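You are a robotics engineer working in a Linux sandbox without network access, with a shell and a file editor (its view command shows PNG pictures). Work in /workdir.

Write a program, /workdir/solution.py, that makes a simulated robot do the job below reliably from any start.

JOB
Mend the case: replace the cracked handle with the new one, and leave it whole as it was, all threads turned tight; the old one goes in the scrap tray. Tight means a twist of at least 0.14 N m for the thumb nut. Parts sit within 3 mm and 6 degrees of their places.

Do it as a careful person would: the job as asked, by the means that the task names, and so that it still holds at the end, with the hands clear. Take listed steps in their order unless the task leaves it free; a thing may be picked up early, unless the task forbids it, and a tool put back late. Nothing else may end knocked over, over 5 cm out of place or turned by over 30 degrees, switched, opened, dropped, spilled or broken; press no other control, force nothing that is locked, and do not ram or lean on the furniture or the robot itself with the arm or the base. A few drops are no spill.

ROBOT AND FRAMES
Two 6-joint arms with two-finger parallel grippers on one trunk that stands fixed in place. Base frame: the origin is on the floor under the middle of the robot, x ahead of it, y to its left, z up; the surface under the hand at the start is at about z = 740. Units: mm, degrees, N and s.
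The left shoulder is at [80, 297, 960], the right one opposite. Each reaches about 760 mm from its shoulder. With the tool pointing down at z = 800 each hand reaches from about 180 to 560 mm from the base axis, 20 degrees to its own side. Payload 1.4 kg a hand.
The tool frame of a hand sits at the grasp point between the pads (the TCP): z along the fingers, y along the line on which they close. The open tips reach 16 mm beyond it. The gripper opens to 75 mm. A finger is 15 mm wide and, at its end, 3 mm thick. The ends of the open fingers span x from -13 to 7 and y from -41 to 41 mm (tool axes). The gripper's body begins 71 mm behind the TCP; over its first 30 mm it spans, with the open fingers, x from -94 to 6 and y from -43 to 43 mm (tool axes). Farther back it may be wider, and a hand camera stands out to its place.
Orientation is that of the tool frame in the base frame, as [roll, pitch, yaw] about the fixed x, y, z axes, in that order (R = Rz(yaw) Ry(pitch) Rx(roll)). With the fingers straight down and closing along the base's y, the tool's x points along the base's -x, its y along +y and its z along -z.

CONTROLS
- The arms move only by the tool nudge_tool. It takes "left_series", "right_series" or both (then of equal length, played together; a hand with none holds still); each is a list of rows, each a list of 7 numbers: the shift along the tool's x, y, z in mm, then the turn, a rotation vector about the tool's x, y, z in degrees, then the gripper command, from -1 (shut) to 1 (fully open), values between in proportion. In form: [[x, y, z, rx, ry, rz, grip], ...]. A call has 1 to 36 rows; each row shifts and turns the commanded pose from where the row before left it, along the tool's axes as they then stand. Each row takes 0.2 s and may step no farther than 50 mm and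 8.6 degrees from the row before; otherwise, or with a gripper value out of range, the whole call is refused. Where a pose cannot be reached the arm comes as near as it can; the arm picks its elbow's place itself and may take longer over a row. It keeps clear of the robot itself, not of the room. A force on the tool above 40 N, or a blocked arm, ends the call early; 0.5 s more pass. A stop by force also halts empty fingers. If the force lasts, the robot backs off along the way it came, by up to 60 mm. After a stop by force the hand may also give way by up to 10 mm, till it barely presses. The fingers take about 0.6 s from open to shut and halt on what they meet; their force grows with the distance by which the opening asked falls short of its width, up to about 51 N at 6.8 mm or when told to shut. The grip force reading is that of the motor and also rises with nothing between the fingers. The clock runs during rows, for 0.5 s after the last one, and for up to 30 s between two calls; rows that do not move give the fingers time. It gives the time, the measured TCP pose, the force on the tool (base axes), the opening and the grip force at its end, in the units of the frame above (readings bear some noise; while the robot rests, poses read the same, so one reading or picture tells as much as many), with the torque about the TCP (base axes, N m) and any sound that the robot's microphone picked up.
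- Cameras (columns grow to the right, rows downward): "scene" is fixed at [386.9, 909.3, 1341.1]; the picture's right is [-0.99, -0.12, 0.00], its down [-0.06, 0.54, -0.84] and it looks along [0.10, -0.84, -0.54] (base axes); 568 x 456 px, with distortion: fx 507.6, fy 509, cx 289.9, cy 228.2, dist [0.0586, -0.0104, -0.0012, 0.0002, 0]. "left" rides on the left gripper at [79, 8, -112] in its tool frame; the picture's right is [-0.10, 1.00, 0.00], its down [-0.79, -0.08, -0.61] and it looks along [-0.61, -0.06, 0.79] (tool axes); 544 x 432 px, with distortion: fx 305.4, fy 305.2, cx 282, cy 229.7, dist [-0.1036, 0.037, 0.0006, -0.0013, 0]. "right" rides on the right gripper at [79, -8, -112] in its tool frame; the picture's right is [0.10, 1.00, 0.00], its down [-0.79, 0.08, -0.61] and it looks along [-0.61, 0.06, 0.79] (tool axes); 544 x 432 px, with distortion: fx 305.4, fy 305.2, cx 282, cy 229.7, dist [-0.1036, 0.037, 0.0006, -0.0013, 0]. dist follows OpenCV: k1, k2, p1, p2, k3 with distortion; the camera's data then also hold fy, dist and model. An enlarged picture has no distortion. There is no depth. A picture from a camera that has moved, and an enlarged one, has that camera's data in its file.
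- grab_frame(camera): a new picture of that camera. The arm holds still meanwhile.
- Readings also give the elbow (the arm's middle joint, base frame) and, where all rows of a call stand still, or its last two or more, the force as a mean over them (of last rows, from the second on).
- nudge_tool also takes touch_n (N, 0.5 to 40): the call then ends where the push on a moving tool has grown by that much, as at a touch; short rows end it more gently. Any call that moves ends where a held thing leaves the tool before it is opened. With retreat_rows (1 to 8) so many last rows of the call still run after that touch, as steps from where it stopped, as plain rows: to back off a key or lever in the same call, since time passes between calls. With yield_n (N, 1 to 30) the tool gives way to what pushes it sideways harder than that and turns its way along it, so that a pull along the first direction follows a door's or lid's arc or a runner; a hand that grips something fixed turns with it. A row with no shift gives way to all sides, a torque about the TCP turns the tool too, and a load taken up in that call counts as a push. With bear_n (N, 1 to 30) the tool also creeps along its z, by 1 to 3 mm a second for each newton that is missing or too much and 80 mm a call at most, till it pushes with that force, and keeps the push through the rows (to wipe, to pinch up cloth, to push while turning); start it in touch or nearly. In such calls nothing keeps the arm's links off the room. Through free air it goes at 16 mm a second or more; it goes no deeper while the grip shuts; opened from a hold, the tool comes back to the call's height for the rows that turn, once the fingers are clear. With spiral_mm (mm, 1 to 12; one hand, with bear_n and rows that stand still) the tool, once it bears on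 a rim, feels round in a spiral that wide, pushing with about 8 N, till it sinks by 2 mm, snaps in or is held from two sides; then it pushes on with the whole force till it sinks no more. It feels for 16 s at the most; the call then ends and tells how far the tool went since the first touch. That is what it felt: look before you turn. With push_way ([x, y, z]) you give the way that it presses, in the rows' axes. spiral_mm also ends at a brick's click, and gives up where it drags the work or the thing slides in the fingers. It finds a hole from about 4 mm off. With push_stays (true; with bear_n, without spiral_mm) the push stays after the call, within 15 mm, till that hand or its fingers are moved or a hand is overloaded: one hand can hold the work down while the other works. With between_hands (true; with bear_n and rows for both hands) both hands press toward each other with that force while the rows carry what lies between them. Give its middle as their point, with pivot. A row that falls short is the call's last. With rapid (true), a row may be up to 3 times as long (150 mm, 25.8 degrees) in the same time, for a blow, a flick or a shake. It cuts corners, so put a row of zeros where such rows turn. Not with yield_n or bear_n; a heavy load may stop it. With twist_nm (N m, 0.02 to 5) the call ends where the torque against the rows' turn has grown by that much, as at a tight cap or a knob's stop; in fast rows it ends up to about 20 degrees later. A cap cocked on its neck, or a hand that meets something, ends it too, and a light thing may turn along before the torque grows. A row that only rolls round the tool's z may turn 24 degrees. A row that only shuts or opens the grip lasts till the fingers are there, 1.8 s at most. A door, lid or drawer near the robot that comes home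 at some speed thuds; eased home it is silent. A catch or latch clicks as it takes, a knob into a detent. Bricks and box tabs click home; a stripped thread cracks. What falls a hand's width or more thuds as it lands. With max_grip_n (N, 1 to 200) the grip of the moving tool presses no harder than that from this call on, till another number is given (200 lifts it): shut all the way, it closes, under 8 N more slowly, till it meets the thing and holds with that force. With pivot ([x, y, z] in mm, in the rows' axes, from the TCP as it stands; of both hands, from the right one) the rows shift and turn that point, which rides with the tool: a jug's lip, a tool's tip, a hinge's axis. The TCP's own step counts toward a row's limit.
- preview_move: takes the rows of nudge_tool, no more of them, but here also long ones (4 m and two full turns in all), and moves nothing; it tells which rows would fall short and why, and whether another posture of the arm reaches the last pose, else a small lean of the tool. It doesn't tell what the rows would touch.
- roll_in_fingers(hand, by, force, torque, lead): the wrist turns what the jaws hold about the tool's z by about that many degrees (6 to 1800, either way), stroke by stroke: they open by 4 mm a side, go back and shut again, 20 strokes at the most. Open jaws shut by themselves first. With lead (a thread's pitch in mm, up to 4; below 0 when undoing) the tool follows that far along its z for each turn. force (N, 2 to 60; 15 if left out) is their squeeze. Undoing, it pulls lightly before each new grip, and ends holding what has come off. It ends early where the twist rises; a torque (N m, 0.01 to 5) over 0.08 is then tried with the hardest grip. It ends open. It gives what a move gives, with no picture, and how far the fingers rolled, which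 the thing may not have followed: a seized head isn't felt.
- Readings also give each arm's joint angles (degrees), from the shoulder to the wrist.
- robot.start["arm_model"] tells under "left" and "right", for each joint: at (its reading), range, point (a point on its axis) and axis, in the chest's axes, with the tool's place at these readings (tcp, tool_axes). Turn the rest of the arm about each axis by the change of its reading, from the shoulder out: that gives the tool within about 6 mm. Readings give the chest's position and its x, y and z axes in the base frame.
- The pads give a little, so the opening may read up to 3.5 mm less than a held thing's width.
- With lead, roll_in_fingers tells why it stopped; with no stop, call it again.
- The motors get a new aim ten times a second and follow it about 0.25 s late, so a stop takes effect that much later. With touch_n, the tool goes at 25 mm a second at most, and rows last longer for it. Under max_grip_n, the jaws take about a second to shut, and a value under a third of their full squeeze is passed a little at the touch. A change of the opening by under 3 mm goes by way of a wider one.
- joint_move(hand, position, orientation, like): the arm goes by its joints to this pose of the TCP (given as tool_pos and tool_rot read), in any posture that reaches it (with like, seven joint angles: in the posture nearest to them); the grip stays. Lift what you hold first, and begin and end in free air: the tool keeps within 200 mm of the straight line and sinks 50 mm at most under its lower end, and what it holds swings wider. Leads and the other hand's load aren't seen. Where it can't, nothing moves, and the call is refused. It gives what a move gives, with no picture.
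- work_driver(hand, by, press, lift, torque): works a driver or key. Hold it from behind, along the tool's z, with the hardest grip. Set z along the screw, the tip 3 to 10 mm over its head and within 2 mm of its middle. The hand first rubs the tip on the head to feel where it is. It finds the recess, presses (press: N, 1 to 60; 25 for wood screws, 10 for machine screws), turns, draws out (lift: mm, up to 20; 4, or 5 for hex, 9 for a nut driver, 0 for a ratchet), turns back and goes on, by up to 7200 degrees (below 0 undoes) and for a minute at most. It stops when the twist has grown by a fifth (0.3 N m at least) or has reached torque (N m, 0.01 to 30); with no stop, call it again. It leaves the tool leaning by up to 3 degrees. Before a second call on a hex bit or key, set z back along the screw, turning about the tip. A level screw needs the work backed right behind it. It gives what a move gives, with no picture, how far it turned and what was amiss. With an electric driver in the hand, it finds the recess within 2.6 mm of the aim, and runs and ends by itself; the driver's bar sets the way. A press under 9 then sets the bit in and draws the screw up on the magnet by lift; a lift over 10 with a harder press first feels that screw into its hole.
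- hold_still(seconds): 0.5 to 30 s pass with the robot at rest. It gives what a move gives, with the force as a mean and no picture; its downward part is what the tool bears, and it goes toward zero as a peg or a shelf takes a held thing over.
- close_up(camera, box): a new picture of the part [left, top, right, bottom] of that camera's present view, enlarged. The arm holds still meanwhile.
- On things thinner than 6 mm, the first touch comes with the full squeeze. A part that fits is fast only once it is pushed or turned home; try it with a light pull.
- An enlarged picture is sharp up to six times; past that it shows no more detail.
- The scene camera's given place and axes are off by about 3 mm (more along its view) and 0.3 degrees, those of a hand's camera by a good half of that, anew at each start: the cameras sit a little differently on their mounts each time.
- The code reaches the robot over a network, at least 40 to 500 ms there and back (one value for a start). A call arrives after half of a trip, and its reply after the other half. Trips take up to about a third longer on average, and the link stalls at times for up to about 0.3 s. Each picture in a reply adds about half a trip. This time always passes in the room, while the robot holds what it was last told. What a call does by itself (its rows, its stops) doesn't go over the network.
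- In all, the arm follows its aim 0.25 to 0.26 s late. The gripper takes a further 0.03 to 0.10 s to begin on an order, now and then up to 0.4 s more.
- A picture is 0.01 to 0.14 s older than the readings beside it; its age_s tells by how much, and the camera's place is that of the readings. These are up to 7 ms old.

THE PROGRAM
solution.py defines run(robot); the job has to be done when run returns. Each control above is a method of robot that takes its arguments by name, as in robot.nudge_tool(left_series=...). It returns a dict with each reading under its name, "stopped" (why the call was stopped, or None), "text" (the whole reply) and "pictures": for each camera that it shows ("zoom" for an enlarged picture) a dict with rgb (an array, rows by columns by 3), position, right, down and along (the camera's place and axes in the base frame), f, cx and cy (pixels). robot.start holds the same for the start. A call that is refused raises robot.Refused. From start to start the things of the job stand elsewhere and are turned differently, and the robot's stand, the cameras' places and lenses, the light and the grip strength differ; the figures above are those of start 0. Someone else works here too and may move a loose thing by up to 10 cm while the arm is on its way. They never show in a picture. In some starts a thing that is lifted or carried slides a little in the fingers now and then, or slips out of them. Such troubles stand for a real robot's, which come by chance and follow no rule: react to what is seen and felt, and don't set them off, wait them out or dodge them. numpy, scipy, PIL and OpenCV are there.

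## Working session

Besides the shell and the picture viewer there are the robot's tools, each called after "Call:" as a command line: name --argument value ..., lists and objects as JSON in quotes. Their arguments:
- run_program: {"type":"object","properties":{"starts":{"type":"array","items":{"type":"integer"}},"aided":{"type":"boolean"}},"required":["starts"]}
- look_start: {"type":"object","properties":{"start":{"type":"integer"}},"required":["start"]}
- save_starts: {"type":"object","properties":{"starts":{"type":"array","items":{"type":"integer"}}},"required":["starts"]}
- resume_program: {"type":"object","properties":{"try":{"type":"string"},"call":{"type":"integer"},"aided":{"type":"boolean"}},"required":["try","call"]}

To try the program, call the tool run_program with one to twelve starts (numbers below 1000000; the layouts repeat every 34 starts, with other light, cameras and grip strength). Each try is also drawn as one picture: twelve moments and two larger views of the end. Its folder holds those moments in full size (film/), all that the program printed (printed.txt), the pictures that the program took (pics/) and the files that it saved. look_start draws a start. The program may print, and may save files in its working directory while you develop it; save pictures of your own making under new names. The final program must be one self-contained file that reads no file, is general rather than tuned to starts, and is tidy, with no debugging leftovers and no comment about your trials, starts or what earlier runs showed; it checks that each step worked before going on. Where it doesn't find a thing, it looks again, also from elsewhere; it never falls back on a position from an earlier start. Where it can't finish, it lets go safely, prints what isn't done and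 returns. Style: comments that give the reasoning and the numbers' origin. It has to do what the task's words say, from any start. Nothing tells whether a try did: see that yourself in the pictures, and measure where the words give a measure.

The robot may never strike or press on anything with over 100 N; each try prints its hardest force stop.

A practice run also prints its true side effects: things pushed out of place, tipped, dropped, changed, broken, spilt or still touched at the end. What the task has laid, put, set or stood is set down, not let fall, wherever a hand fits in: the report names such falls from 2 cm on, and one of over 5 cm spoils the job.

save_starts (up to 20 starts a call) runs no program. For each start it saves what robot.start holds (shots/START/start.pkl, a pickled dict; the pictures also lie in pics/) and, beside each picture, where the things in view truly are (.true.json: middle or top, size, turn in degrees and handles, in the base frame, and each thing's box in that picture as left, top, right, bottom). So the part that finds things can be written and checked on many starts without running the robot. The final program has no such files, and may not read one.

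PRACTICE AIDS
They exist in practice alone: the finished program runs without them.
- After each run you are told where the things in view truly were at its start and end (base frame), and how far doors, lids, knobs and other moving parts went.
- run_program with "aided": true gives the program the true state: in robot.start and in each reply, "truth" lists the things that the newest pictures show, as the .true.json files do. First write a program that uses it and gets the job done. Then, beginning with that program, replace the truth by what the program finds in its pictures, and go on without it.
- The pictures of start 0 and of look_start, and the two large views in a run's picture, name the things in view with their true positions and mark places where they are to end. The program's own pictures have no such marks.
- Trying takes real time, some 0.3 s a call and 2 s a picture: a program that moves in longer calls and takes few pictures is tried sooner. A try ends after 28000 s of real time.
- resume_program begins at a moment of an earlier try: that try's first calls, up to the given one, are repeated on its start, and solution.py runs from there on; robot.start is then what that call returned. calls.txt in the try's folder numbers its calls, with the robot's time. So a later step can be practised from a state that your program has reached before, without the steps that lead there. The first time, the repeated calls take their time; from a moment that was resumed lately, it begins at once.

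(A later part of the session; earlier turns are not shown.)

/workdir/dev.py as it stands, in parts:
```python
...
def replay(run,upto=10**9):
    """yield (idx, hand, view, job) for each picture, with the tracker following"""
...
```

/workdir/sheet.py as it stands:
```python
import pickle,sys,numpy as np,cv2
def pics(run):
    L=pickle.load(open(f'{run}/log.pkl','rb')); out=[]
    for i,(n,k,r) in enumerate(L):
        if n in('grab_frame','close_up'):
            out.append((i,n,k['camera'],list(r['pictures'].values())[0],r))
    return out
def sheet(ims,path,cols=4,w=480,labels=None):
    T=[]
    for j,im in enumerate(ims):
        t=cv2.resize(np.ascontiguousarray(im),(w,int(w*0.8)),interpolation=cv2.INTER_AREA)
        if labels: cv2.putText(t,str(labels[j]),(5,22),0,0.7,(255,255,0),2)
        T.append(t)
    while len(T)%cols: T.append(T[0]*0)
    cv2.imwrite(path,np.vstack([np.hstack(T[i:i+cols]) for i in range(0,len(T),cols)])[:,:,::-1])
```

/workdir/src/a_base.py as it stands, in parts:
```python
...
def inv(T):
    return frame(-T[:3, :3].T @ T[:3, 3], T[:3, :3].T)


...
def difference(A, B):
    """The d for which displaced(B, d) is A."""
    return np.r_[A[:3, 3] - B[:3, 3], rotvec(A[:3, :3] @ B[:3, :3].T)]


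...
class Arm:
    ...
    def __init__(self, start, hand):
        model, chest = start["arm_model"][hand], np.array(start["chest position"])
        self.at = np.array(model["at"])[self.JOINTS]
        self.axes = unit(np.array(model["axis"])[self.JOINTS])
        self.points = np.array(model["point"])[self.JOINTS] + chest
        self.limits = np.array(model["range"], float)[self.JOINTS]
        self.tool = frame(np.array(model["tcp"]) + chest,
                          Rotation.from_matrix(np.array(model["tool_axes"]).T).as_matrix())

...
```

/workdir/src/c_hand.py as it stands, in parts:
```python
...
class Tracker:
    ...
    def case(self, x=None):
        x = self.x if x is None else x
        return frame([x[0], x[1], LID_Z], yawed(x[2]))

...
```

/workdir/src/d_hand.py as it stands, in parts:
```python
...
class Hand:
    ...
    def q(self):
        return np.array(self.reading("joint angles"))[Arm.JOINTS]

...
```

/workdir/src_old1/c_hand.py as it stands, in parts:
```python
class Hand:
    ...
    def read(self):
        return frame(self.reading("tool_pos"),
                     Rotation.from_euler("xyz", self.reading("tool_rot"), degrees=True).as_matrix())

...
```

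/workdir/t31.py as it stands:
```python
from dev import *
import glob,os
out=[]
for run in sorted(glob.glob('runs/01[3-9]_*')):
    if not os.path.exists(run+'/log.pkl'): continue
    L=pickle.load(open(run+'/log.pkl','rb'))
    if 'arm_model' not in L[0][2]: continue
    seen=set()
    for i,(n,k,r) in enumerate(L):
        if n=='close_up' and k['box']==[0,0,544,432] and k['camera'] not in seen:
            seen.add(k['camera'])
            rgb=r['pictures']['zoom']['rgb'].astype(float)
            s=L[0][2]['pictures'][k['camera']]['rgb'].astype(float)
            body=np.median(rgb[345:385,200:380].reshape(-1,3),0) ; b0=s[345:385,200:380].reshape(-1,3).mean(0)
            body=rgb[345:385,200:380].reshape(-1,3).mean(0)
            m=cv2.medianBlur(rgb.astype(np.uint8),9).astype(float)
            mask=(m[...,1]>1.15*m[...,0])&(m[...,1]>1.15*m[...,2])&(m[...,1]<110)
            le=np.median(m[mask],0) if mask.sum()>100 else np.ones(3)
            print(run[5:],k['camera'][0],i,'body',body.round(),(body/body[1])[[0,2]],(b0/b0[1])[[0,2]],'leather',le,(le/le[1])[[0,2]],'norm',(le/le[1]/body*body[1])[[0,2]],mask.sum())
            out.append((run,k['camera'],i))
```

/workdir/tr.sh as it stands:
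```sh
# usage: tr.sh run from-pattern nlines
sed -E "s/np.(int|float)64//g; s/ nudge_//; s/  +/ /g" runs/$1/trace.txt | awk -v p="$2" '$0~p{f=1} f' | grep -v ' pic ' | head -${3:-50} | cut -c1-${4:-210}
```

```bash
cd /workdir && df -h . | tail -1; sed -i "s/    if 'arm_model' not in L\[0\]\[2\]: continue/    if 'arm_model' not in L[0][2] or 'left' not in L[0][2]['pictures'] or 'right' not in L[0][2]['pictures']: continue/" t31.py; python t31.py
```

```text
/dev/vda        252G  7.0G   75G   9% /
014_start34 l 4 body [59. 55. 50.] [1.08 0.9 ] [1.05 0.88] leather [38. 52. 39.] [0.73 0.75] norm [0.68 0.83] 24963
014_start36 l 4 body [49. 46. 41.] [1.06 0.9 ] [1.07 0.91] leather [29. 44. 31.] [0.66 0.7 ] norm [0.62 0.78] 41982
014_start36 r 95 body [41. 40. 38.] [1.03 0.94] [1.04 0.96] leather [29. 42. 32.] [0.69 0.76] norm [0.67 0.81] 42364
014_start42 l 4 body [59. 54. 50.] [1.09 0.93] [1.08 0.92] leather [61. 82. 62.] [0.74 0.76] norm [0.68 0.81] 30057
014_start42 r 96 body [57. 54. 53.] [1.06 0.97] [1.05 0.94] leather [52. 68. 56.] [0.76 0.82] norm [0.72 0.85] 31346
014_start48 l 4 body [75. 75. 72.] [1.   0.97] [0.97 0.99] leather [41. 57. 43.] [0.72 0.75] norm [0.72 0.78] 26704
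014_start48 r 76 body [53. 51. 48.] [1.03 0.94] [0.93 0.92] leather [31. 44. 31.] [0.7 0.7] norm [0.68 0.75] 25482
015_start34 l 4 body [59. 55. 50.] [1.08 0.9 ] [1.05 0.88] leather [38. 52. 39.] [0.73 0.75] norm [0.68 0.83] 24963
015_start34 r 181 body [59. 55. 50.] [1.07 0.91] [1.05 0.9 ] leather [43. 57. 44.] [0.75 0.77] norm [0.7  0.85] 23012
015_start36 l 4 body [49. 46. 41.] [1.06 0.9 ] [1.07 0.91] leather [29. 44. 31.] [0.66 0.7 ] norm [0.62 0.78] 41982
015_start36 r 89 body [46. 45. 42.] [1.03 0.94] [1.04 0.96] leather [33. 47. 36.] [0.7  0.77] norm [0.68 0.81] 41982
015_start42 l 4 body [58. 54. 50.] [1.09 0.93] [1.08 0.92] leather [61. 82. 62.] [0.74 0.76] norm [0.68 0.81] 30462
015_start42 r 76 body [57. 54. 53.] [1.06 0.97] [1.05 0.94] leather [52. 67. 56.] [0.78 0.84] norm [0.74 0.86] 31812
015_start48 l 4 body [75. 75. 72.] [1.   0.97] [0.97 0.99] leather [41. 57. 43.] [0.72 0.75] norm [0.72 0.78] 26539
015_start48 r 73 body [59. 58. 54.] [1.03 0.94] [0.93 0.92] leather [36. 50. 36.] [0.72 0.72] norm [0.7  0.77] 24853
016_start36 l 4 body [49. 46. 41.] [1.06 0.9 ] [1.07 0.91] leather [29. 44. 31.] [0.66 0.7 ] norm [0.62 0.78] 42181
016_start48 l 4 body [75. 75. 72.] [1.   0.97] [0.97 0.99] leather [41. 57. 43.] [0.72 0.75] norm [0.72 0.78] 26704
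017_start35 l 4 body [52. 50. 45.] [1.03 0.89] [1.02 0.91] leather [46. 64. 47.] [0.72 0.73] norm [0.7  0.83] 41308
017_start35 r 158 body [52. 51. 43.] [1.03 0.86] [0.96 0.84] leather [41. 59. 42.] [0.69 0.71] norm [0.68 0.83] 33764
017_start37 l 8 body [52. 45. 38.] [1.15 0.85] [1.12 0.83] leather [50. 68. 42.] [0.74 0.62] norm [0.64 0.73] 27370
017_start37 r 90 body [74. 69. 58.] [1.07 0.84] [1.01 0.91] leather [49. 65. 47.] [0.75 0.72] norm [0.71 0.87] 32655
017_start41 l 4 body [56. 55. 54.] [1.01 0.98] [1.01 0.98] leather [39. 56. 43.] [0.7  0.77] norm [0.69 0.79] 41806
017_start41 r 78 body [36. 36. 38.] [0.99 1.06] [0.99 1.05] leather [33. 47. 39.] [0.7  0.83] norm [0.71 0.79] 37042
017_start46 l 4 body [46. 43. 41.] [1.05 0.94] [0.97 0.96] leather [36. 48. 37.] [0.75 0.77] norm [0.71 0.82] 25287
017_start46 r 77 body [33. 31. 28.] [1.06 0.9 ] [1.03 0.89] leather [40. 53. 40.] [0.75 0.75] norm [0.71 0.84] 23063
018_start37 l 8 body [52. 45. 38.] [1.15 0.85] [1.12 0.83] leather [50. 68. 42.] [0.74 0.62] norm [0.64 0.73] 27303
018_start37 r 87 body [81. 75. 63.] [1.07 0.84] [1.01 0.91] leather [54. 71. 52.] [0.76 0.73] norm [0.71 0.87] 32365
018_start40 l 4 body [38. 36. 30.] [1.06 0.85] [1.04 0.86] leather [51. 65. 47.] [0.78 0.72] norm [0.74 0.85] 27543
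018_start40 r 240 body [59. 56. 47.] [1.05 0.84] [1.06 0.75] leather [54. 76. 50.] [0.71 0.66] norm [0.67 0.79] 20187
018_start44 l 4 body [47. 48. 46.] [0.99 0.95] [0.98 0.96] leather [50. 67. 53.] [0.75 0.79] norm [0.75 0.83] 33314
018_start44 r 73 body [44. 46. 44.] [0.97 0.96] [0.98 0.95] leather [47. 69. 54.] [0.68 0.78] norm [0.7  0.81] 30975
018_start46 l 4 body [46. 44. 41.] [1.05 0.94] [0.97 0.96] leather [36. 48. 37.] [0.75 0.77] norm [0.71 0.82] 25154
018_start46 r 84 body [34. 33. 29.] [1.06 0.9 ] [1.03 0.89] leather [42. 55. 41.] [0.76 0.75] norm [0.72 0.83] 22959
018_start48 l 4 body [75. 75. 72.] [1.   0.97] [0.97 0.99] leather [41. 57. 43.] [0.72 0.75] norm [0.72 0.78] 26670
018_start48 r 82 body [56. 54. 51.] [1.03 0.93] [0.93 0.92] leather [34. 46. 34.] [0.74 0.74] norm [0.72 0.79] 25256
018_start49 l 8 body [54. 56. 56.] [0.96 1.  ] [0.96 1.02] leather [48. 76. 59.] [0.63 0.78] norm [0.66 0.78] 38204
018_start49 r 80 body [47. 49. 47.] [0.97 0.97] [0.95 0.99] leather [44. 64. 51.] [0.69 0.8 ] norm [0.71 0.83] 40346
018_start58 l 4 body [52. 58. 60.] [0.9  1.03] [0.91 1.03] leather [35. 59. 47.] [0.59 0.8 ] norm [0.66 0.77] 38860
018_start58 r 90 body [42. 40. 38.] [1.04 0.94] [1.03 0.95] leather [33. 44. 33.] [0.75 0.75] norm [0.72 0.8 ] 39485
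018_start61 l 4 body [54. 52. 51.] [1.03 0.97] [1.02 0.96] leather [41. 55. 43.] [0.75 0.78] norm [0.73 0.81] 41676
018_start61 r 86 body [60. 57. 53.] [1.04 0.92] [1.03 0.94] leather [47. 64. 48.] [0.73 0.75] norm [0.7  0.82] 38829
018_start62 l 4 body [64. 63. 60.] [1.03 0.95] [1.04 0.95] leather [49. 67. 51.] [0.73 0.76] norm [0.71 0.8 ] 35433
018_start62 r 145 body [56. 56. 55.] [0.99 0.97] [0.99 0.98] leather [48. 68. 53.] [0.71 0.78] norm [0.71 0.8 ] 29117
018_start63 l 4 body [61. 57. 54.] [1.07 0.94] [1.11 0.83] leather [49. 68. 47.] [0.72 0.69] norm [0.67 0.73] 28387
018_start63 r 73 body [52. 46. 40.] [1.14 0.88] [1.1 0.9] leather [59. 73. 51.] [0.81 0.7 ] norm [0.71 0.8 ] 26377
018_start67 l 4 body [63. 64. 59.] [0.99 0.92] [0.99 0.94] leather [53. 74. 55.] [0.72 0.74] norm [0.72 0.81] 42598
018_start67 r 156 body [60. 59. 53.] [1.02 0.9 ] [1.01 0.94] leather [58. 80. 58.] [0.72 0.72] norm [0.71 0.81] 31424
018_start68 l 4 body [65. 63. 62.] [1.03 0.98] [1.02 0.97] leather [50. 68. 52.] [0.74 0.76] norm [0.72 0.78] 26573
018_start68 r 185 body [61. 61. 60.] [1.   0.98] [0.96 0.95] leather [43. 62. 47.] [0.69 0.76] norm [0.69 0.78] 24727
019_start1000 l 4 body [56. 57. 55.] [0.98 0.96] [0.96 0.98] leather [40. 57. 44.] [0.7  0.77] norm [0.72 0.8 ] 27298
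019_start1000 r 72 body [46. 45. 44.] [1.02 0.97] [0.96 0.97] leather [44. 60. 46.] [0.73 0.77] norm [0.72 0.79] 23490
019_start104 l 4 body [44. 43. 38.] [1.01 0.89] [1.   0.93] leather [47. 65. 49.] [0.72 0.75] norm [0.72 0.85] 45136
019_start104 r 82 body [44. 43. 39.] [1.02 0.89] [1.03 0.93] leather [50. 68. 52.] [0.74 0.76] norm [0.72 0.86] 42530
019_start116 l 4 body [55. 49. 47.] [1.11 0.95] [1.06 0.99] leather [48. 64. 44.] [0.75 0.69] norm [0.68 0.73] 20745
019_start141 l 4 body [68. 67. 66.] [1.02 0.97] [1.   0.98] leather [38. 56. 42.] [0.68 0.75] norm [0.67 0.77] 42143
019_start141 r 90 body [56. 56. 55.] [1.01 0.99] [1.02 0.98] leather [35. 52. 39.] [0.67 0.75] norm [0.67 0.76] 38459
019_start205 l 5 body [72. 69. 63.] [1.04 0.92] [1.01 0.95] leather [45. 62. 48.] [0.73 0.77] norm [0.7  0.85] 42014
019_start205 r 147 body [56. 53. 47.] [1.07 0.9 ] [0.99 0.93] leather [42. 56. 43.] [0.75 0.77] norm [0.7  0.86] 32291
019_start333 l 4 body [48. 42. 36.] [1.15 0.87] [1.09 0.88] leather [53. 66. 50.] [0.8  0.76] norm [0.7  0.87] 33977
019_start333 r 80 body [40. 37. 34.] [1.08 0.92] [1.06 0.93] leather [45. 60. 46.] [0.75 0.77] norm [0.7  0.83] 40044
019_start71 l 8 body [58. 58. 57.] [1.01 0.98] [0.99 0.94] leather [40. 58. 40.] [0.69 0.69] norm [0.69 0.7 ] 33405
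019_start71 r 89 body [46. 46. 44.] [0.99 0.95] [0.99 0.96] leather [31. 45. 31.] [0.69 0.69] norm [0.69 0.72] 32776
019_start74 l 4 body [37. 37. 35.] [1.02 0.94] [1.01 0.97] leather [37. 54. 43.] [0.69 0.8 ] norm [0.67 0.84] 26750
019_start74 r 233 body [52. 51. 48.] [1.03 0.95] [1.05 0.83] leather [39. 56. 44.] [0.7  0.79] norm [0.68 0.83] 20745
019_start78 l 4 body [46. 46. 43.] [1.01 0.94] [0.99 0.95] leather [54. 74. 58.] [0.73 0.78] norm [0.73 0.84] 33667
019_start78 r 88 body [50. 49. 45.] [1.03 0.93] [1.02 0.92] leather [55. 77. 59.] [0.71 0.77] norm [0.69 0.83] 27839
019_start83 l 4 body [50. 49. 47.] [1.03 0.96] [1.01 0.96] leather [44. 62. 46.] [0.71 0.74] norm [0.69 0.77] 39910
019_start83 r 69 body [65. 62. 58.] [1.06 0.93] [1.02 0.94] leather [48. 63. 46.] [0.76 0.73] norm [0.72 0.78] 40030
019_start96 l 6 body [62. 61. 59.] [1.02 0.97] [1.01 0.97] leather [36. 52. 38.] [0.69 0.73] norm [0.68 0.76] 38767
019_start96 r 146 body [54. 50. 44.] [1.08 0.88] [1.09 0.89] leather [40. 52. 36.] [0.77 0.69] norm [0.71 0.79] 27041
019_start97 l 4 body [63. 60. 54.] [1.05 0.89] [1.06 0.86] leather [58. 83. 59.] [0.7  0.71] norm [0.66 0.8 ] 29905
019_start97 r 71 body [48. 44. 37.] [1.09 0.85] [1.05 0.88] leather [58. 71. 52.] [0.82 0.73] norm [0.75 0.86] 29845
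```

```bash
cd /workdir && sed -E "s/np.(int|float)64//g; s/ nudge_//; s/  +/ /g" runs/019_start71/trace.txt | awk '/== mark 5/{f=1} f' | cut -c1-220 | head -50; grep -n "seams" runs/019_start71/trace.txt | awk 'NR%6==1' | cut -c1-150
```

```text
== mark 5 call 182
#183 r t 321.5 [410.4, -248.7, 919.8] [-171.6, 12.5, -177.8] F [-0.2, -0.9, -1.2] M 0.0 gap 33.6 0.0 
#184 r t 323.4 [247.3, -308.3, 1002.3] [-176.8, -2.9, 179.4] F [4.5, -0.7, 2.5] M -0.03 gap 33.6 0.1 
#185 l t 324.6 [343.7, 252.2, 1020.5] [-179.3, 9.2, 177.7] F [-4.3, 1.5, -3.0] M -0.07 gap 75.0 0.1 
#186 pic l
 seams 46 True [0, 0, 0, 46] 5 [455.45 16.74 0.27] [ 2.36 -1.2 -0.74 -0.01 -0.4 1.72]
>> seek find_new_handle [381.47 183.97 740. ] 7.338057178557162 1.0
#187 l t 326.8 [269.4, 301.0, 1001.0] [179.7, 2.9, 178.9] F [3.7, 0.0, 2.5] M 0.04 gap 75.0 0.0 
9:   seams 70 True [70, 74, 74] 4 [451.07  10.68  -0.61] [-0.23 -0.2  -0.26  0.05  0.03 -0.  ]
40:   seams 50 True [50, 50, 50, 50] 0 [444.47  -1.87  -1.89] [-0.03  0.17 -0.17  0.01  0.03  0.03]
77:   seams 50 True [50, 50, 50, 50] 0 [444.23  -1.57  -1.82] [ 0.09 -0.22  0.08  0.    0.   -0.01]
107:   seams 44 True [31, 44, 44, 44] 0 [444.1  -4.7  -1.8] [ 0.48  0.78  0.06  0.11 -0.04  0.13]
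147:   seams 27 True [27, 27, 27, 27] 0 [472.69   7.82   2.23] [-0.25 -0.05  0.66  0.03 -0.05  0.07]
182:   seams 28 True [28, 28, 28, 28] 0 [472.88   7.61   2.13] [ 0.13  0.11 -0.15 -0.03 -0.02  0.03]
212:   seams 28 True [28, 28, 28, 28] 0 [472.75   7.73   2.05] [-0.06  0.05 -0.39 -0.04  0.02  0.04]
252:   seams 36 False [36, 36, 0, 0] 0 [474.64   7.43   1.3 ] [-0.26 -0.01 -0.56 -0.18  0.1  -0.13]
```

```bash
cd /workdir && sed -E "s/np.(int|float)64//g; s/ nudge_//; s/  +/ /g" runs/019_start71/trace.txt | sed -n '1,22p;112,146p' | cut -c1-200; ls runs/019_start71; cat runs/019_start71/*.txt | grep -i "case" | head
```

```text
#1 r t 1.4 [261.2, -299.8, 998.1] [-179.8, -0.1, 179.8] F [3.8, 1.4, 2.0] M -0.01 gap 75.0 0.0 
#2 l t 2.8 [332.8, 70.1, 1050.0] [180.0, 19.8, 179.9] F [-0.2, 1.4, -2.0] M -0.07 gap 74.8 0.0 
#3 pic l
#4 l t 4.1 [352.1, 27.6, 1020.6] [180.0, 15.6, -179.9] F [-5.8, 5.7, -4.4] M 0.04 gap 74.8 0.1 
#5 pic l
#6 l t 6.2 [352.0, 199.6, 1049.3] [179.4, 19.4, -179.9] F [-0.5, -0.3, -0.9] M 0.04 gap 74.8 0.1 
#7 pic l
#8 pic l
 seams 70 True [70, 74, 74] 4 [451.07 10.68 -0.61] [-0.23 -0.2 -0.26 0.05 0.03 -0. ]
== mark 8 call 8
>> plan left thumb nut left (10, (-125.17019003664265), 200)
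#9 l t 10.2 [462.3, 106.1, 939.3] [-179.9, 14.4, 154.9] F [-6.5, 4.5, -2.3] M 0.07 gap 34.3 0.2 
#10 pic l
 seams 52 True [52, 52, 53, 53] 1 [444.68 5.43 -2.01] [-0.39 0.46 0.23 0.12 0.03 0.14]
#11 l t 13.7 [465.0, 100.4, 892.9] [176.2, 9.7, 53.8] F [-2.9, 0.1, -0.8] M 0.05 gap 34.3 0.0 
#12 pic l
 seams 50 True [37, 37, 37, 50] 0 [444.96 -0.31 -1.92] [-0.17 1.1 -0.02 0.41 0.4 -0.08]
#13 pic l
 nut [ 0.41 98.86 7.14] [ 0.41 -1.14 -0.06 0.73] 51
#14 l t 15.3 [462.2, 93.9, 889.6] [176.5, 9.5, 53.4] F [-3.5, 3.1, -1.5] M -0.07 gap 34.3 0.1 
#15 l t 16.5 [463.5, 92.4, 870.3] [175.9, 9.4, 53.7] F [-0.1, 0.0, 1.3] M 0.0 gap 34.3 0.0 
#16 pic l
#75 l t 141.8 [419.2, 88.7, 862.9] [-179.8, 13.9, 154.4] F [-1.3, 0.3, 4.3] M -0.01 gap 18.4 51.4 
#76 l t 142.6 [419.5, 88.6, 863.6] [-179.8, 13.9, 154.4] F [1.3, -0.8, 1.8] M 0.0 gap 18.4 51.0 
#77 l t 143.7 [418.9, 88.9, 861.8] [-179.8, 13.7, 154.4] F [-0.9, 0.4, 1.0] M -0.01 gap 33.8 0.0 
#78 l t 144.9 [418.7, 89.7, 880.6] [-179.8, 13.0, 154.4] F [-1.5, 1.5, -0.5] M 0.05 gap 33.8 0.1 
#79 pic l
 seams 45 True [45, 45, 45, 45] 0 [444. -4.88 -1.8 ] [ 0.16 0.26 0.1 0.07 -0.02 0.02]
#80 pic l
 nut [-40.66 99.41 0.84] [ 1.34 -0.59 0.04 -0.14] 52
>> parked [-40.66 99.41 0.84] []
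== mark 7 call 80
>> plan right thumb nut right (10, (-71.07682459335726), 200)
#81 l t 147.5 [417.4, 89.1, 921.0] [-179.9, 12.6, 154.3] F [-0.6, -0.3, -2.0] M -0.05 gap 33.8 0.0 
#82 l t 149.7 [278.0, 300.8, 997.7] [179.9, 4.0, -179.0] F [3.3, -0.4, 1.9] M 0.0 gap 33.8 0.2 
#83 r t 151.9 [335.4, -70.8, 1050.9] [179.6, 19.7, 179.8] F [2.6, 1.3, 0.6] M 0.04 gap 75.0 0.0 
#84 pic r
#85 r t 153.2 [350.8, -28.9, 1019.9] [-179.6, 15.5, -180.0] F [-4.1, -5.6, -4.0] M 0.02 gap 75.0 0.2 
#86 pic r
#87 r t 155.2 [348.7, -199.5, 1049.6] [-179.8, 19.8, 179.9] F [2.7, 2.7, 2.4] M -0.04 gap 75.0 0.0 
#88 pic r
#89 pic r
 seams 70 True [70, 52, 59] 0 [478.84 -0.6 -1.25] [-0.68 0.63 -0.17 -0.03 -0.12 -0.05]
#90 r t 158.2 [471.4, -112.0, 934.9] [-178.0, 7.3, -150.9] F [-9.4, -4.1, -3.0] M -0.01 gap 33.8 0.1 
#91 pic r
 seams 53 True [53, 53, 53, 53] 0 [471.59 8.61 2.28] [ 0.29 0.17 -0.07 -0.13 0.03 -0.2 ]
>> plan right thumb nut right (10, (-75.62797677198239), 200)
#92 r t 160.4 [465.3, -101.7, 931.8] [-177.8, 7.2, -154.2] F [-3.1, -2.4, -1.4] M 0.03 gap 33.8 0.1 
#93 pic r
 seams 57 True [57, 57, 57, 57] 0 [471.98 8.37 2.21] [-0.15 0.16 0.11 -0.02 0.01 -0.07]
#94 r t 163.9 [465.9, -100.7, 886.0] [-178.0, 12.5, 106.2] F [5.7, 4.0, 0.4] M 0.06 gap 33.8 0.0 
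#95 pic r
 seams 26 True [26, 26, 26, 26] 0 [472.29 8. 2.22] [-0.07 0.06 0.19 0.02 -0.01 0.1 ]
#96 pic r
 nut [ 0.2 -99.4 6.83] [ 0.2 0.6 -0.37 -0.44] 54
#97 r t 165.7 [464.9, -100.6, 867.6] [-177.6, 12.9, 105.7] F [4.0, 1.9, 1.1] M 0.04 gap 33.8 0.1 
#98 pic r
calls.txt
film
film.png
log.pkl
pics
printed.txt
solution.py
state_5.pkl
state_6.pkl
state_7.pkl
state_8.pkl
trace.txt
```

```bash
cd /workdir && python - <<'E'
import json,glob
for f in glob.glob('shots/3/pics/*scene*.true.json'):
    for t in json.load(open(f)):
        print(t) if 'case' in t['name'] or 'handle' in t['name'] else 0
E
cat > t32.py <<'E'
from dev import *
for run in ('019_start71','018_start37','019_start97'):
  for i,h,v,j in replay('runs/'+run,100):
    if v.seams is not None and (i<30 or i>70 and i<97): print(run,i,h.name[0],j.tracker.x[:3],np.sqrt(np.diag(j.tracker.P))[:3],j.tracker.x[j.tracker.part[h.name]],difference(h.mount,h.stated_mount)[:3],difference(h.pose,h.read))
E
python t32.py
```

```text
019_start71 8 l [451.07  10.68  -0.61] [12.06 10.29  3.21] [-0.01  0.28  0.44  2.56 -0.22 -0.53  0.1   0.09  0.08  0.04 -0.01  0.11  0.01  0.05 -0.04 -0.01 -0.05 -0.03  0.11] [ 1.32 -0.34 -2.94] [-11.48   3.73  -6.02   1.25   3.55  -0.54]
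019_start71 10 l [444.68   5.43  -2.01] [4.81 5.57 0.83] [ 0.2   0.27  0.56  2.65 -0.41 -1.37 -0.01  0.13  0.02  0.05 -0.01  1.21  0.18 -0.04  0.8  -1.26 -0.54 -0.    0.09] [ 1.32 -0.34 -2.94] [-15.24   4.38  -4.03   1.82   3.37  -1.47]
019_start71 12 l [444.96  -0.31  -1.92] [5.89 6.26 1.32] [ 0.22  0.23  0.58  2.76 -0.35 -1.32  0.    0.12  0.01  0.05 -0.01  1.17  0.19 -0.05  0.85 -1.47 -0.55  0.09  0.05] [ 1.32 -0.34 -2.94] [-14.8    7.07  -4.13   2.01   3.61  -1.59]
019_start71 16 l [444.48  -1.83  -1.9 ] [4.67 5.34 0.87] [ 0.25  0.21  0.6   3.05 -0.15 -1.16  0.03  0.1  -0.01  0.05 -0.01  1.13  0.24 -0.08  0.9  -1.46 -0.59  0.36 -0.08] [ 1.32 -0.34 -2.94] [-15.71   7.66  -4.28   2.2    3.68  -1.45]
019_start71 20 l [444.44  -1.84  -1.88] [4.61 5.3  0.85] [ 0.26  0.24  0.57  3.1  -0.13 -1.13  0.04  0.08 -0.02  0.05 -0.01  1.11  0.26 -0.09  0.89 -1.43 -0.59  0.41 -0.13] [ 1.32 -0.34 -2.94] [-15.73   7.66  -4.7    2.23   3.77  -1.44]
019_start71 23 l [444.47  -1.76  -1.87] [4.59 5.29 0.84] [ 0.26  0.26  0.56  3.11 -0.11 -1.12  0.04  0.07 -0.02  0.05 -0.01  1.1   0.26 -0.09  0.89 -1.42 -0.59  0.43 -0.14] [ 1.32 -0.34 -2.94] [-15.75   7.48  -4.61   2.28   3.77  -1.45]
019_start71 27 l [444.45  -1.84  -1.88] [4.57 5.28 0.84] [ 0.26  0.27  0.55  3.13 -0.11 -1.12  0.04  0.06 -0.03  0.05 -0.01  1.1   0.27 -0.09  0.88 -1.41 -0.59  0.44 -0.15] [ 1.32 -0.34 -2.94] [-15.76   7.79  -4.64   2.22   3.8   -1.41]
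019_start71 72 l [443.37  -4.81  -1.91] [4.5  5.24 0.91] [ 0.32  0.31  0.56  3.13 -0.09 -1.2   0.07  0.05 -0.07  0.05 -0.01  1.47  0.26 -0.09  0.28 -0.25 -0.64  0.41 -0.17] [ 1.32 -0.34 -2.94] [-15.58   7.65  -4.05   2.12   3.42  -1.45]
019_start71 79 l [443.16  -5.11  -1.93] [4.27 5.03 0.81] [ 0.33  0.31  0.55  3.13 -0.09 -1.21  0.08  0.05 -0.06  0.05 -0.01  1.49  0.26 -0.09  0.28 -0.26 -0.65  0.4  -0.17] [ 1.32 -0.34 -2.94] [-15.97   7.5   -3.83   2.13   3.44  -1.58]
019_start71 89 r [478.94  -0.62  -1.23] [10.96  9.03  3.24] [ 0.   -0.19 -0.28 -2.03 -1.68  1.62 -0.06 -0.06 -0.07 -0.03 -0.02 -0.17  0.04 -0.02  0.05 -0.01  0.08 -0.07 -0.07] [-0.02 -0.29 -0.86] [ 6.24  9.58  4.18  3.05 -2.11 -0.95]
019_start71 91 r [471.7    8.57   2.32] [5.3  5.93 1.23] [-0.12  0.15 -0.73 -2.62 -2.78 -1.63  0.31 -0.16 -0.17 -0.02 -0.03  0.36 -0.13 -0.04  0.49  0.42 -0.19 -0.14 -0.01] [-0.02 -0.29 -0.86] [ 9.91 11.64 -1.58  3.33 -1.46  1.74]
019_start71 93 r [472.08   8.29   2.24] [4.99 5.72 1.18] [-0.12  0.16 -0.74 -2.6  -2.72 -1.52  0.3  -0.16 -0.16 -0.02 -0.03  0.4  -0.14 -0.04  0.51  0.43 -0.21 -0.13 -0.01] [-0.02 -0.29 -0.86] [ 9.13 11.8  -1.33  3.44 -1.41  1.74]
019_start71 95 r [472.37   7.92   2.24] [4.83 5.45 1.12] [-0.1   0.17 -0.75 -2.68 -2.66 -1.54  0.3  -0.15 -0.18 -0.02 -0.03  0.48 -0.1  -0.02  0.72  0.05 -0.24 -0.15  0.07] [-0.02 -0.29 -0.86] [ 9.   13.08 -0.17  3.62 -1.41  1.42]
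018_start37 8 l [449.74  -3.07  -0.82] [12.7  10.34  3.2 ] [-0.02  0.24  0.37  2.85 -0.21 -0.55  0.08  0.07  0.09  0.04 -0.01  0.25  0.01  0.04 -0.07 -0.01 -0.13 -0.04  0.12] [-0.52 -2.47 -4.88] [-12.51   4.14  -5.22   1.34   3.7   -0.55]
018_start37 10 l [448.8   -3.54  -1.15] [4.85 5.57 0.82] [ 0.04  0.25  0.31  2.9  -0.08 -0.68  0.12  0.07  0.08  0.04 -0.01  0.53  0.07  0.01  0.1  -0.23 -0.27 -0.03  0.17] [-0.52 -2.47 -4.88] [-12.85   6.45  -5.02   2.02   3.43  -0.61]
018_start37 12 l [447.51  -2.25  -0.98] [4.3  5.23 0.8 ] [ 0.01  0.19  0.24  3.18  0.05 -0.47  0.15  0.05  0.11  0.04 -0.01  0.32  0.1  -0.02  1.1   0.02 -0.4   0.14  0.12] [-0.52 -2.47 -4.88] [-12.35   8.36  -4.69   2.23   3.36  -0.42]
018_start37 16 l [447.22  -2.1   -0.95] [4.23 5.19 0.79] [ 0.01  0.21  0.22  3.28  0.05 -0.41  0.17  0.03  0.1   0.04 -0.01  0.28  0.13 -0.03  1.21  0.07 -0.41  0.18  0.05] [-0.52 -2.47 -4.88] [-12.83   8.97  -4.83   2.3    3.54  -0.38]
018_start37 19 l [447.24  -1.98  -0.94] [4.21 5.18 0.79] [ 0.01  0.22  0.23  3.3   0.07 -0.4   0.17  0.02  0.1   0.04 -0.01  0.32  0.13 -0.03  1.16  0.11 -0.43  0.21  0.03] [-0.52 -2.47 -4.88] [-13.17   8.78  -4.89   2.33   3.58  -0.46]
018_start37 22 l [447.23  -1.97  -0.94] [4.2  5.17 0.79] [ 0.01  0.23  0.21  3.32  0.08 -0.39  0.17  0.01  0.1   0.04 -0.01  0.29  0.14 -0.03  1.21  0.13 -0.42  0.21  0.02] [-0.52 -2.47 -4.88] [-12.75   8.88  -5.11   2.32   3.57  -0.41]
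018_start37 25 l [447.25  -1.97  -0.93] [4.19 5.17 0.79] [ 0.01  0.24  0.19  3.34  0.08 -0.38  0.17  0.01  0.1   0.04 -0.01  0.25  0.14 -0.03  1.26  0.15 -0.4   0.22  0.01] [-0.52 -2.47 -4.88] [-12.58   8.92  -5.21   2.35   3.55  -0.4 ]
018_start37 28 l [447.29  -1.91  -0.93] [4.19 5.17 0.79] [ 0.01  0.25  0.18  3.35  0.09 -0.38  0.17  0.    0.1   0.04 -0.01  0.24  0.14 -0.03  1.26  0.18 -0.39  0.23  0.  ] [-0.52 -2.47 -4.88] [-12.81   8.65  -5.21   2.37   3.6   -0.46]
018_start37 71 l [447.27  -1.92  -0.96] [4.09 5.08 0.74] [-0.05  0.26 -0.1   3.58  0.05 -0.5   0.14  0.    0.35  0.04 -0.01 -0.78  0.21 -0.04  0.81 -0.05  0.09  0.3  -0.02] [-0.52 -2.47 -4.88] [-14.11   6.83  -4.84   1.97   3.29  -0.51]
018_start37 74 l [446.61  -2.83  -0.78] [4.07 5.05 0.73] [ 0.08  0.18  0.06  3.5  -0.04 -0.19  0.11  0.05  0.43  0.04 -0.01 -0.98  0.28 -0.11  0.76  0.31  0.13  0.27 -0.02] [-0.52 -2.47 -4.88] [-14.37   9.37  -4.62   2.16   3.45  -0.28]
018_start37 81 l [446.31  -3.15  -0.71] [4.05 5.03 0.72] [ 0.12  0.15  0.11  3.5  -0.08 -0.08  0.11  0.06  0.46  0.04 -0.01 -1.07  0.31 -0.14  0.74  0.43  0.15  0.24 -0.01] [-0.52 -2.47 -4.88] [-14.9    8.87  -4.81   2.17   3.5   -0.25]
018_start37 87 r [457.4    6.81   0.81] [2.82 3.6  0.58] [ 1.34 -0.54  0.41 -1.49 -2.24  1.16 -0.21  0.08 -0.05 -2.47  0.04 -1.44 -0.05 -0.2   1.58  0.02  0.3  -0.15 -0.4 ] [-1.01 -0.17  4.9 ] [-11.71  14.15   1.36   3.36  -0.63   0.9 ]
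018_start37 89 r [461.75  11.91   1.65] [2.2  2.9  0.46] [ 0.96 -0.22  0.   -2.38 -2.37 -0.13  0.09  0.   -0.13 -2.89 -0.1  -0.62 -0.08 -0.12  2.13  0.59 -0.07 -0.12 -0.2 ] [-1.01 -0.17  4.9 ] [-2.35 16.57 -0.55  3.23 -1.45  1.43]
018_start37 91 r [462.46  12.48   1.8 ] [2.13 2.84 0.44] [ 0.83 -0.17 -0.09 -2.52 -2.49 -0.36  0.14 -0.02 -0.12 -2.99 -0.   -0.62 -0.11 -0.13  2.15  0.49 -0.16 -0.06 -0.18] [-1.01 -0.17  4.9 ] [-0.86 15.78 -0.95  3.3  -1.55  1.46]
018_start37 93 r [463.81  13.51   2.07] [1.92 2.65 0.39] [ 0.86 -0.17  0.12 -2.84 -2.5  -0.59  0.08  0.03 -0.18 -3.2   0.19 -0.39 -0.14 -0.16  0.58  0.09  0.07 -0.13 -0.03] [-1.01 -0.17  4.9 ] [ 0.41 18.22  0.29  3.34 -1.66  1.36]
018_start37 96 r [464.19  14.     2.12] [1.88 2.62 0.38] [ 0.87 -0.17  0.17 -2.95 -2.53 -0.62  0.07  0.03 -0.17 -3.26  0.13 -0.3  -0.17 -0.19  0.15  0.19  0.11 -0.15  0.01] [-1.01 -0.17  4.9 ] [ 0.86 17.54 -0.15  3.35 -1.66  1.29]
019_start97 4 l [461.08 -48.6    1.17] [ 8.75 11.09  3.09] [-0.02  0.15  0.25  1.64 -0.21 -0.86  0.06  0.05  0.05  0.03 -0.01  0.1   0.01  0.02 -0.03 -0.01 -0.05 -0.04  0.06] [-0.51 -1.    1.06] [-6.19  4.7  -3.59  1.69  1.85 -0.84]
019_start97 6 l [460.21 -49.27   0.82] [5.54 5.75 0.9 ] [-0.03  0.07  0.36  1.37 -0.38 -1.36  0.01  0.06  0.06  0.03 -0.01 -0.32  0.03  0.01 -0.13  0.6   0.05 -0.2   0.12] [-0.51 -1.    1.06] [-5.48  4.36 -3.33  1.21  1.6  -1.4 ]
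019_start97 8 l [459.61 -48.87   1.02] [4.91 5.37 0.84] [-0.05  0.08  0.24  1.45 -0.48 -1.09  0.06  0.04  0.1   0.03 -0.01 -0.4   0.07 -0.02  0.85  0.86 -0.11 -0.27  0.08] [-0.51 -1.    1.06] [-4.94  2.95 -3.77  0.51  1.44 -0.82]
019_start97 12 l [459.48 -48.98   1.02] [4.84 5.34 0.83] [-0.05  0.08  0.27  1.46 -0.51 -1.05  0.07  0.03  0.09  0.03 -0.01 -0.26  0.09 -0.04  0.76  0.86 -0.17 -0.26  0.05] [-0.51 -1.    1.06] [-5.71  3.15 -3.52  0.51  1.58 -0.82]
019_start97 15 l [459.56 -48.94   1.03] [4.81 5.33 0.83] [-0.05  0.1   0.27  1.47 -0.51 -1.03  0.08  0.03  0.09  0.03 -0.01 -0.24  0.1  -0.04  0.75  0.92 -0.17 -0.25  0.03] [-0.51 -1.    1.06] [-5.57  2.93 -3.82  0.56  1.56 -0.85]
019_start97 18 l [459.48 -48.85   1.05] [4.8  5.33 0.82] [-0.06  0.1   0.23  1.51 -0.53 -1.    0.09  0.02  0.08  0.03 -0.01 -0.28  0.11 -0.04  0.85  0.97 -0.16 -0.25  0.02] [-0.51 -1.    1.06] [-4.87  3.14 -3.75  0.53  1.6  -0.79]
019_start97 22 l [459.42 -48.85   1.06] [4.79 5.32 0.82] [-0.06  0.1   0.22  1.53 -0.53 -0.98  0.09  0.01  0.08  0.03 -0.01 -0.29  0.12 -0.04  0.9   0.98 -0.16 -0.25  0.01] [-0.51 -1.    1.06] [-5.06  3.33 -3.85  0.58  1.62 -0.81]
019_start97 27 l [459.46 -48.76   1.07] [4.79 5.32 0.82] [-0.06  0.11  0.2   1.55 -0.53 -0.97  0.09  0.    0.08  0.03 -0.01 -0.3   0.12 -0.04  0.91  1.01 -0.16 -0.24 -0.  ] [-0.51 -1.    1.06] [-5.19  3.01 -3.95  0.55  1.64 -0.86]
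019_start97 71 r [464.3  -45.45   1.4 ] [3.19 3.7  0.61] [ 0.67 -0.2   0.25 -0.93  0.87  0.04 -0.08  0.05 -0.03 -1.19  0.07 -0.79 -0.06 -0.11  0.78  0.04  0.19 -0.03 -0.24] [ 0.47  0.17 -1.19] [-1.33  3.15 -0.05  0.   -1.7   0.42]
019_start97 73 r [463.11 -46.47   1.05] [2.21 2.93 0.44] [ 1.11 -0.26  0.12 -0.69  1.26  0.78  0.04  0.02  0.01 -1.35 -0.05 -1.06 -0.   -0.07  0.53 -0.31  0.25  0.07 -0.2 ] [ 0.47  0.17 -1.19] [-1.14  5.51 -0.48 -0.83 -1.38  0.18]
019_start97 75 r [463.09 -46.24   0.99] [1.94 2.68 0.38] [ 1.18 -0.24  0.1  -0.73  1.4   0.86  0.03  0.02  0.06 -1.39 -0.19 -1.25  0.02 -0.05  0.75 -0.12  0.3  -0.02 -0.13] [ 0.47  0.17 -1.19] [-0.09  5.9  -0.96 -1.16 -1.49  0.44]
019_start97 78 r [463.14 -46.13   0.99] [1.91 2.64 0.38] [ 1.19 -0.25  0.12 -0.77  1.43  0.86  0.02  0.03  0.07 -1.41 -0.21 -1.29  0.01 -0.06  0.69 -0.08  0.34 -0.04 -0.09] [ 0.47  0.17 -1.19] [ 0.06  5.72 -0.6  -1.13 -1.54  0.41]
019_start97 82 r [463.18 -46.06   0.99] [1.89 2.63 0.38] [ 1.21 -0.24  0.09 -0.77  1.45  0.87  0.02  0.02  0.09 -1.42 -0.23 -1.38  0.02 -0.06  0.71 -0.04  0.38 -0.06 -0.07] [ 0.47  0.17 -1.19] [ 0.37  5.91 -0.92 -1.11 -1.6   0.44]
019_start97 85 r [463.2  -46.05   0.99] [1.88 2.62 0.38] [ 1.21 -0.24  0.09 -0.78  1.46  0.87  0.01  0.02  0.09 -1.43 -0.23 -1.4   0.03 -0.06  0.73 -0.05  0.39 -0.06 -0.06] [ 0.47  0.17 -1.19] [ 0.15  6.04 -0.89 -1.09 -1.58  0.44]
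019_start97 88 r [463.23 -46.04   0.99] [1.88 2.61 0.38] [ 1.22 -0.24  0.1  -0.79  1.47  0.86  0.01  0.02  0.09 -1.43 -0.23 -1.4   0.03 -0.06  0.72 -0.07  0.4  -0.06 -0.05] [ 0.47  0.17 -1.19] [-0.04  5.98 -0.88 -1.1  -1.58  0.44]
019_start97 91 r [463.22 -46.03   0.99] [1.88 2.61 0.38] [ 1.22 -0.25  0.11 -0.8   1.47  0.87  0.01  0.03  0.1  -1.43 -0.23 -1.4   0.03 -0.06  0.71 -0.06  0.4  -0.07 -0.05] [ 0.47  0.17 -1.19] [ 0.26  5.78 -0.62 -1.11 -1.6   0.42]
019_start97 94 r [463.21 -46.04   0.99] [1.87 2.61 0.38] [ 1.22 -0.25  0.11 -0.8   1.48  0.87  0.01  0.03  0.1  -1.43 -0.23 -1.41  0.03 -0.06  0.72 -0.06  0.41 -0.07 -0.04] [ 0.47  0.17 -1.19] [ 0.28  6.01 -0.7  -1.1  -1.63  0.45]Traceback (most recent call last):
  File "<stdin>", line 4, in <module>
TypeError: string indices must be integers, not 'str'
```

```bash
cd /workdir && python - <<'E'
import json,glob
f=glob.glob('shots/3/pics/*scene*.true.json')[0]
d=json.load(open(f)); print(type(d), list(d)[:5]); print(str(d)[:900])
E
ls shots | wc -l
cat > t33.py <<'E'
from dev import *
import glob,os,sys
runs=sorted(glob.glob('runs/01[7-9]_*'))[int(sys.argv[1])::2]
for run in runs:
    out=[]
    for i,h,v,j in replay(run):
        if v.seams==2:
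            out.append((i,h.name,h.read.copy(),h.q.copy(),inv(j.tracker.case())@v.pose,h.mount.copy(),h.gap,j.tracker.x[:3].copy()))
    pickle.dump((j.robot.start['arm_model'],j.robot.start['chest position'],out),open('v/obs_'+run[5:]+'.pkl','wb'))
    print(run,len(out),flush=True)
E
(python t33.py 0 > v/o0.txt 2>&1 &  python t33.py 1 > v/o1.txt 2>&1; wait); cat v/o0.txt v/o1.txt
```

```text
<class 'dict'> ['time_s', 'things']
{'time_s': 0.0, 'things': [{'name': 'handle', 'centre': [391.0, 186.0, 765.0], 'size': [232.0, 28.0, 52.0], 'yaw': -173.0, 'tilt': 0, 'foot_top_z': [739.0, 790.0], 'box': [212, 228, 246, 267]}, {'name': 'thumb nut', 'centre': [465.0, 100.0, 853.0], 'size': [20.0, 20.0, 14.0], 'yaw': -90.0, 'tilt': 0, 'foot_top_z': [846.0, 860.0], 'box': [288, 201, 300, 211]}, {'name': 'thumb nut', 'centre': [465.0, -100.0, 853.0], 'size': [20.0, 20.0, 14.0], 'yaw': -90.0, 'tilt': 0, 'foot_top_z': [846.0, 860.0], 'box': [363, 243, 378, 256]}, {'name': 'cracked handle', 'centre': [465.0, 0.0, 865.0], 'size': [232.0, 28.0, 52.0], 'yaw': -90.0, 'tilt': 0, 'foot_top_z': [839.0, 890.0], 'box': [286, 198, 381, 261]}, {'name': 'scrap tray', 'top': [415.0, -245.0, 744.0], 'size': [109.0, 274.0], 'yaw': -90.0}, {'name': 'case', 'centre': [463.0, 0.0, 796.0], 'size': [290.0, 163.0, 112.0], 'yaw': -90.0, 'tilt': 0, 
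34
runs/017_start35 92
runs/017_start41 93
runs/018_start37 89
runs/018_start44 104
runs/018_start48 109
runs/018_start58 87
runs/018_start62 52
runs/018_start67 86
runs/019_start1000 113
runs/019_start116 0
runs/019_start205 79
runs/019_start71 45
runs/019_start78 96
runs/019_start96 78
runs/017_start37 109
runs/017_start46 92
runs/018_start40 72
runs/018_start46 87
runs/018_start49 77
runs/018_start61 97
runs/018_start63 82
runs/018_start68 93
runs/019_start104 90
runs/019_start141 75
runs/019_start333 92
runs/019_start74 87
runs/019_start83 77
runs/019_start97 90
```

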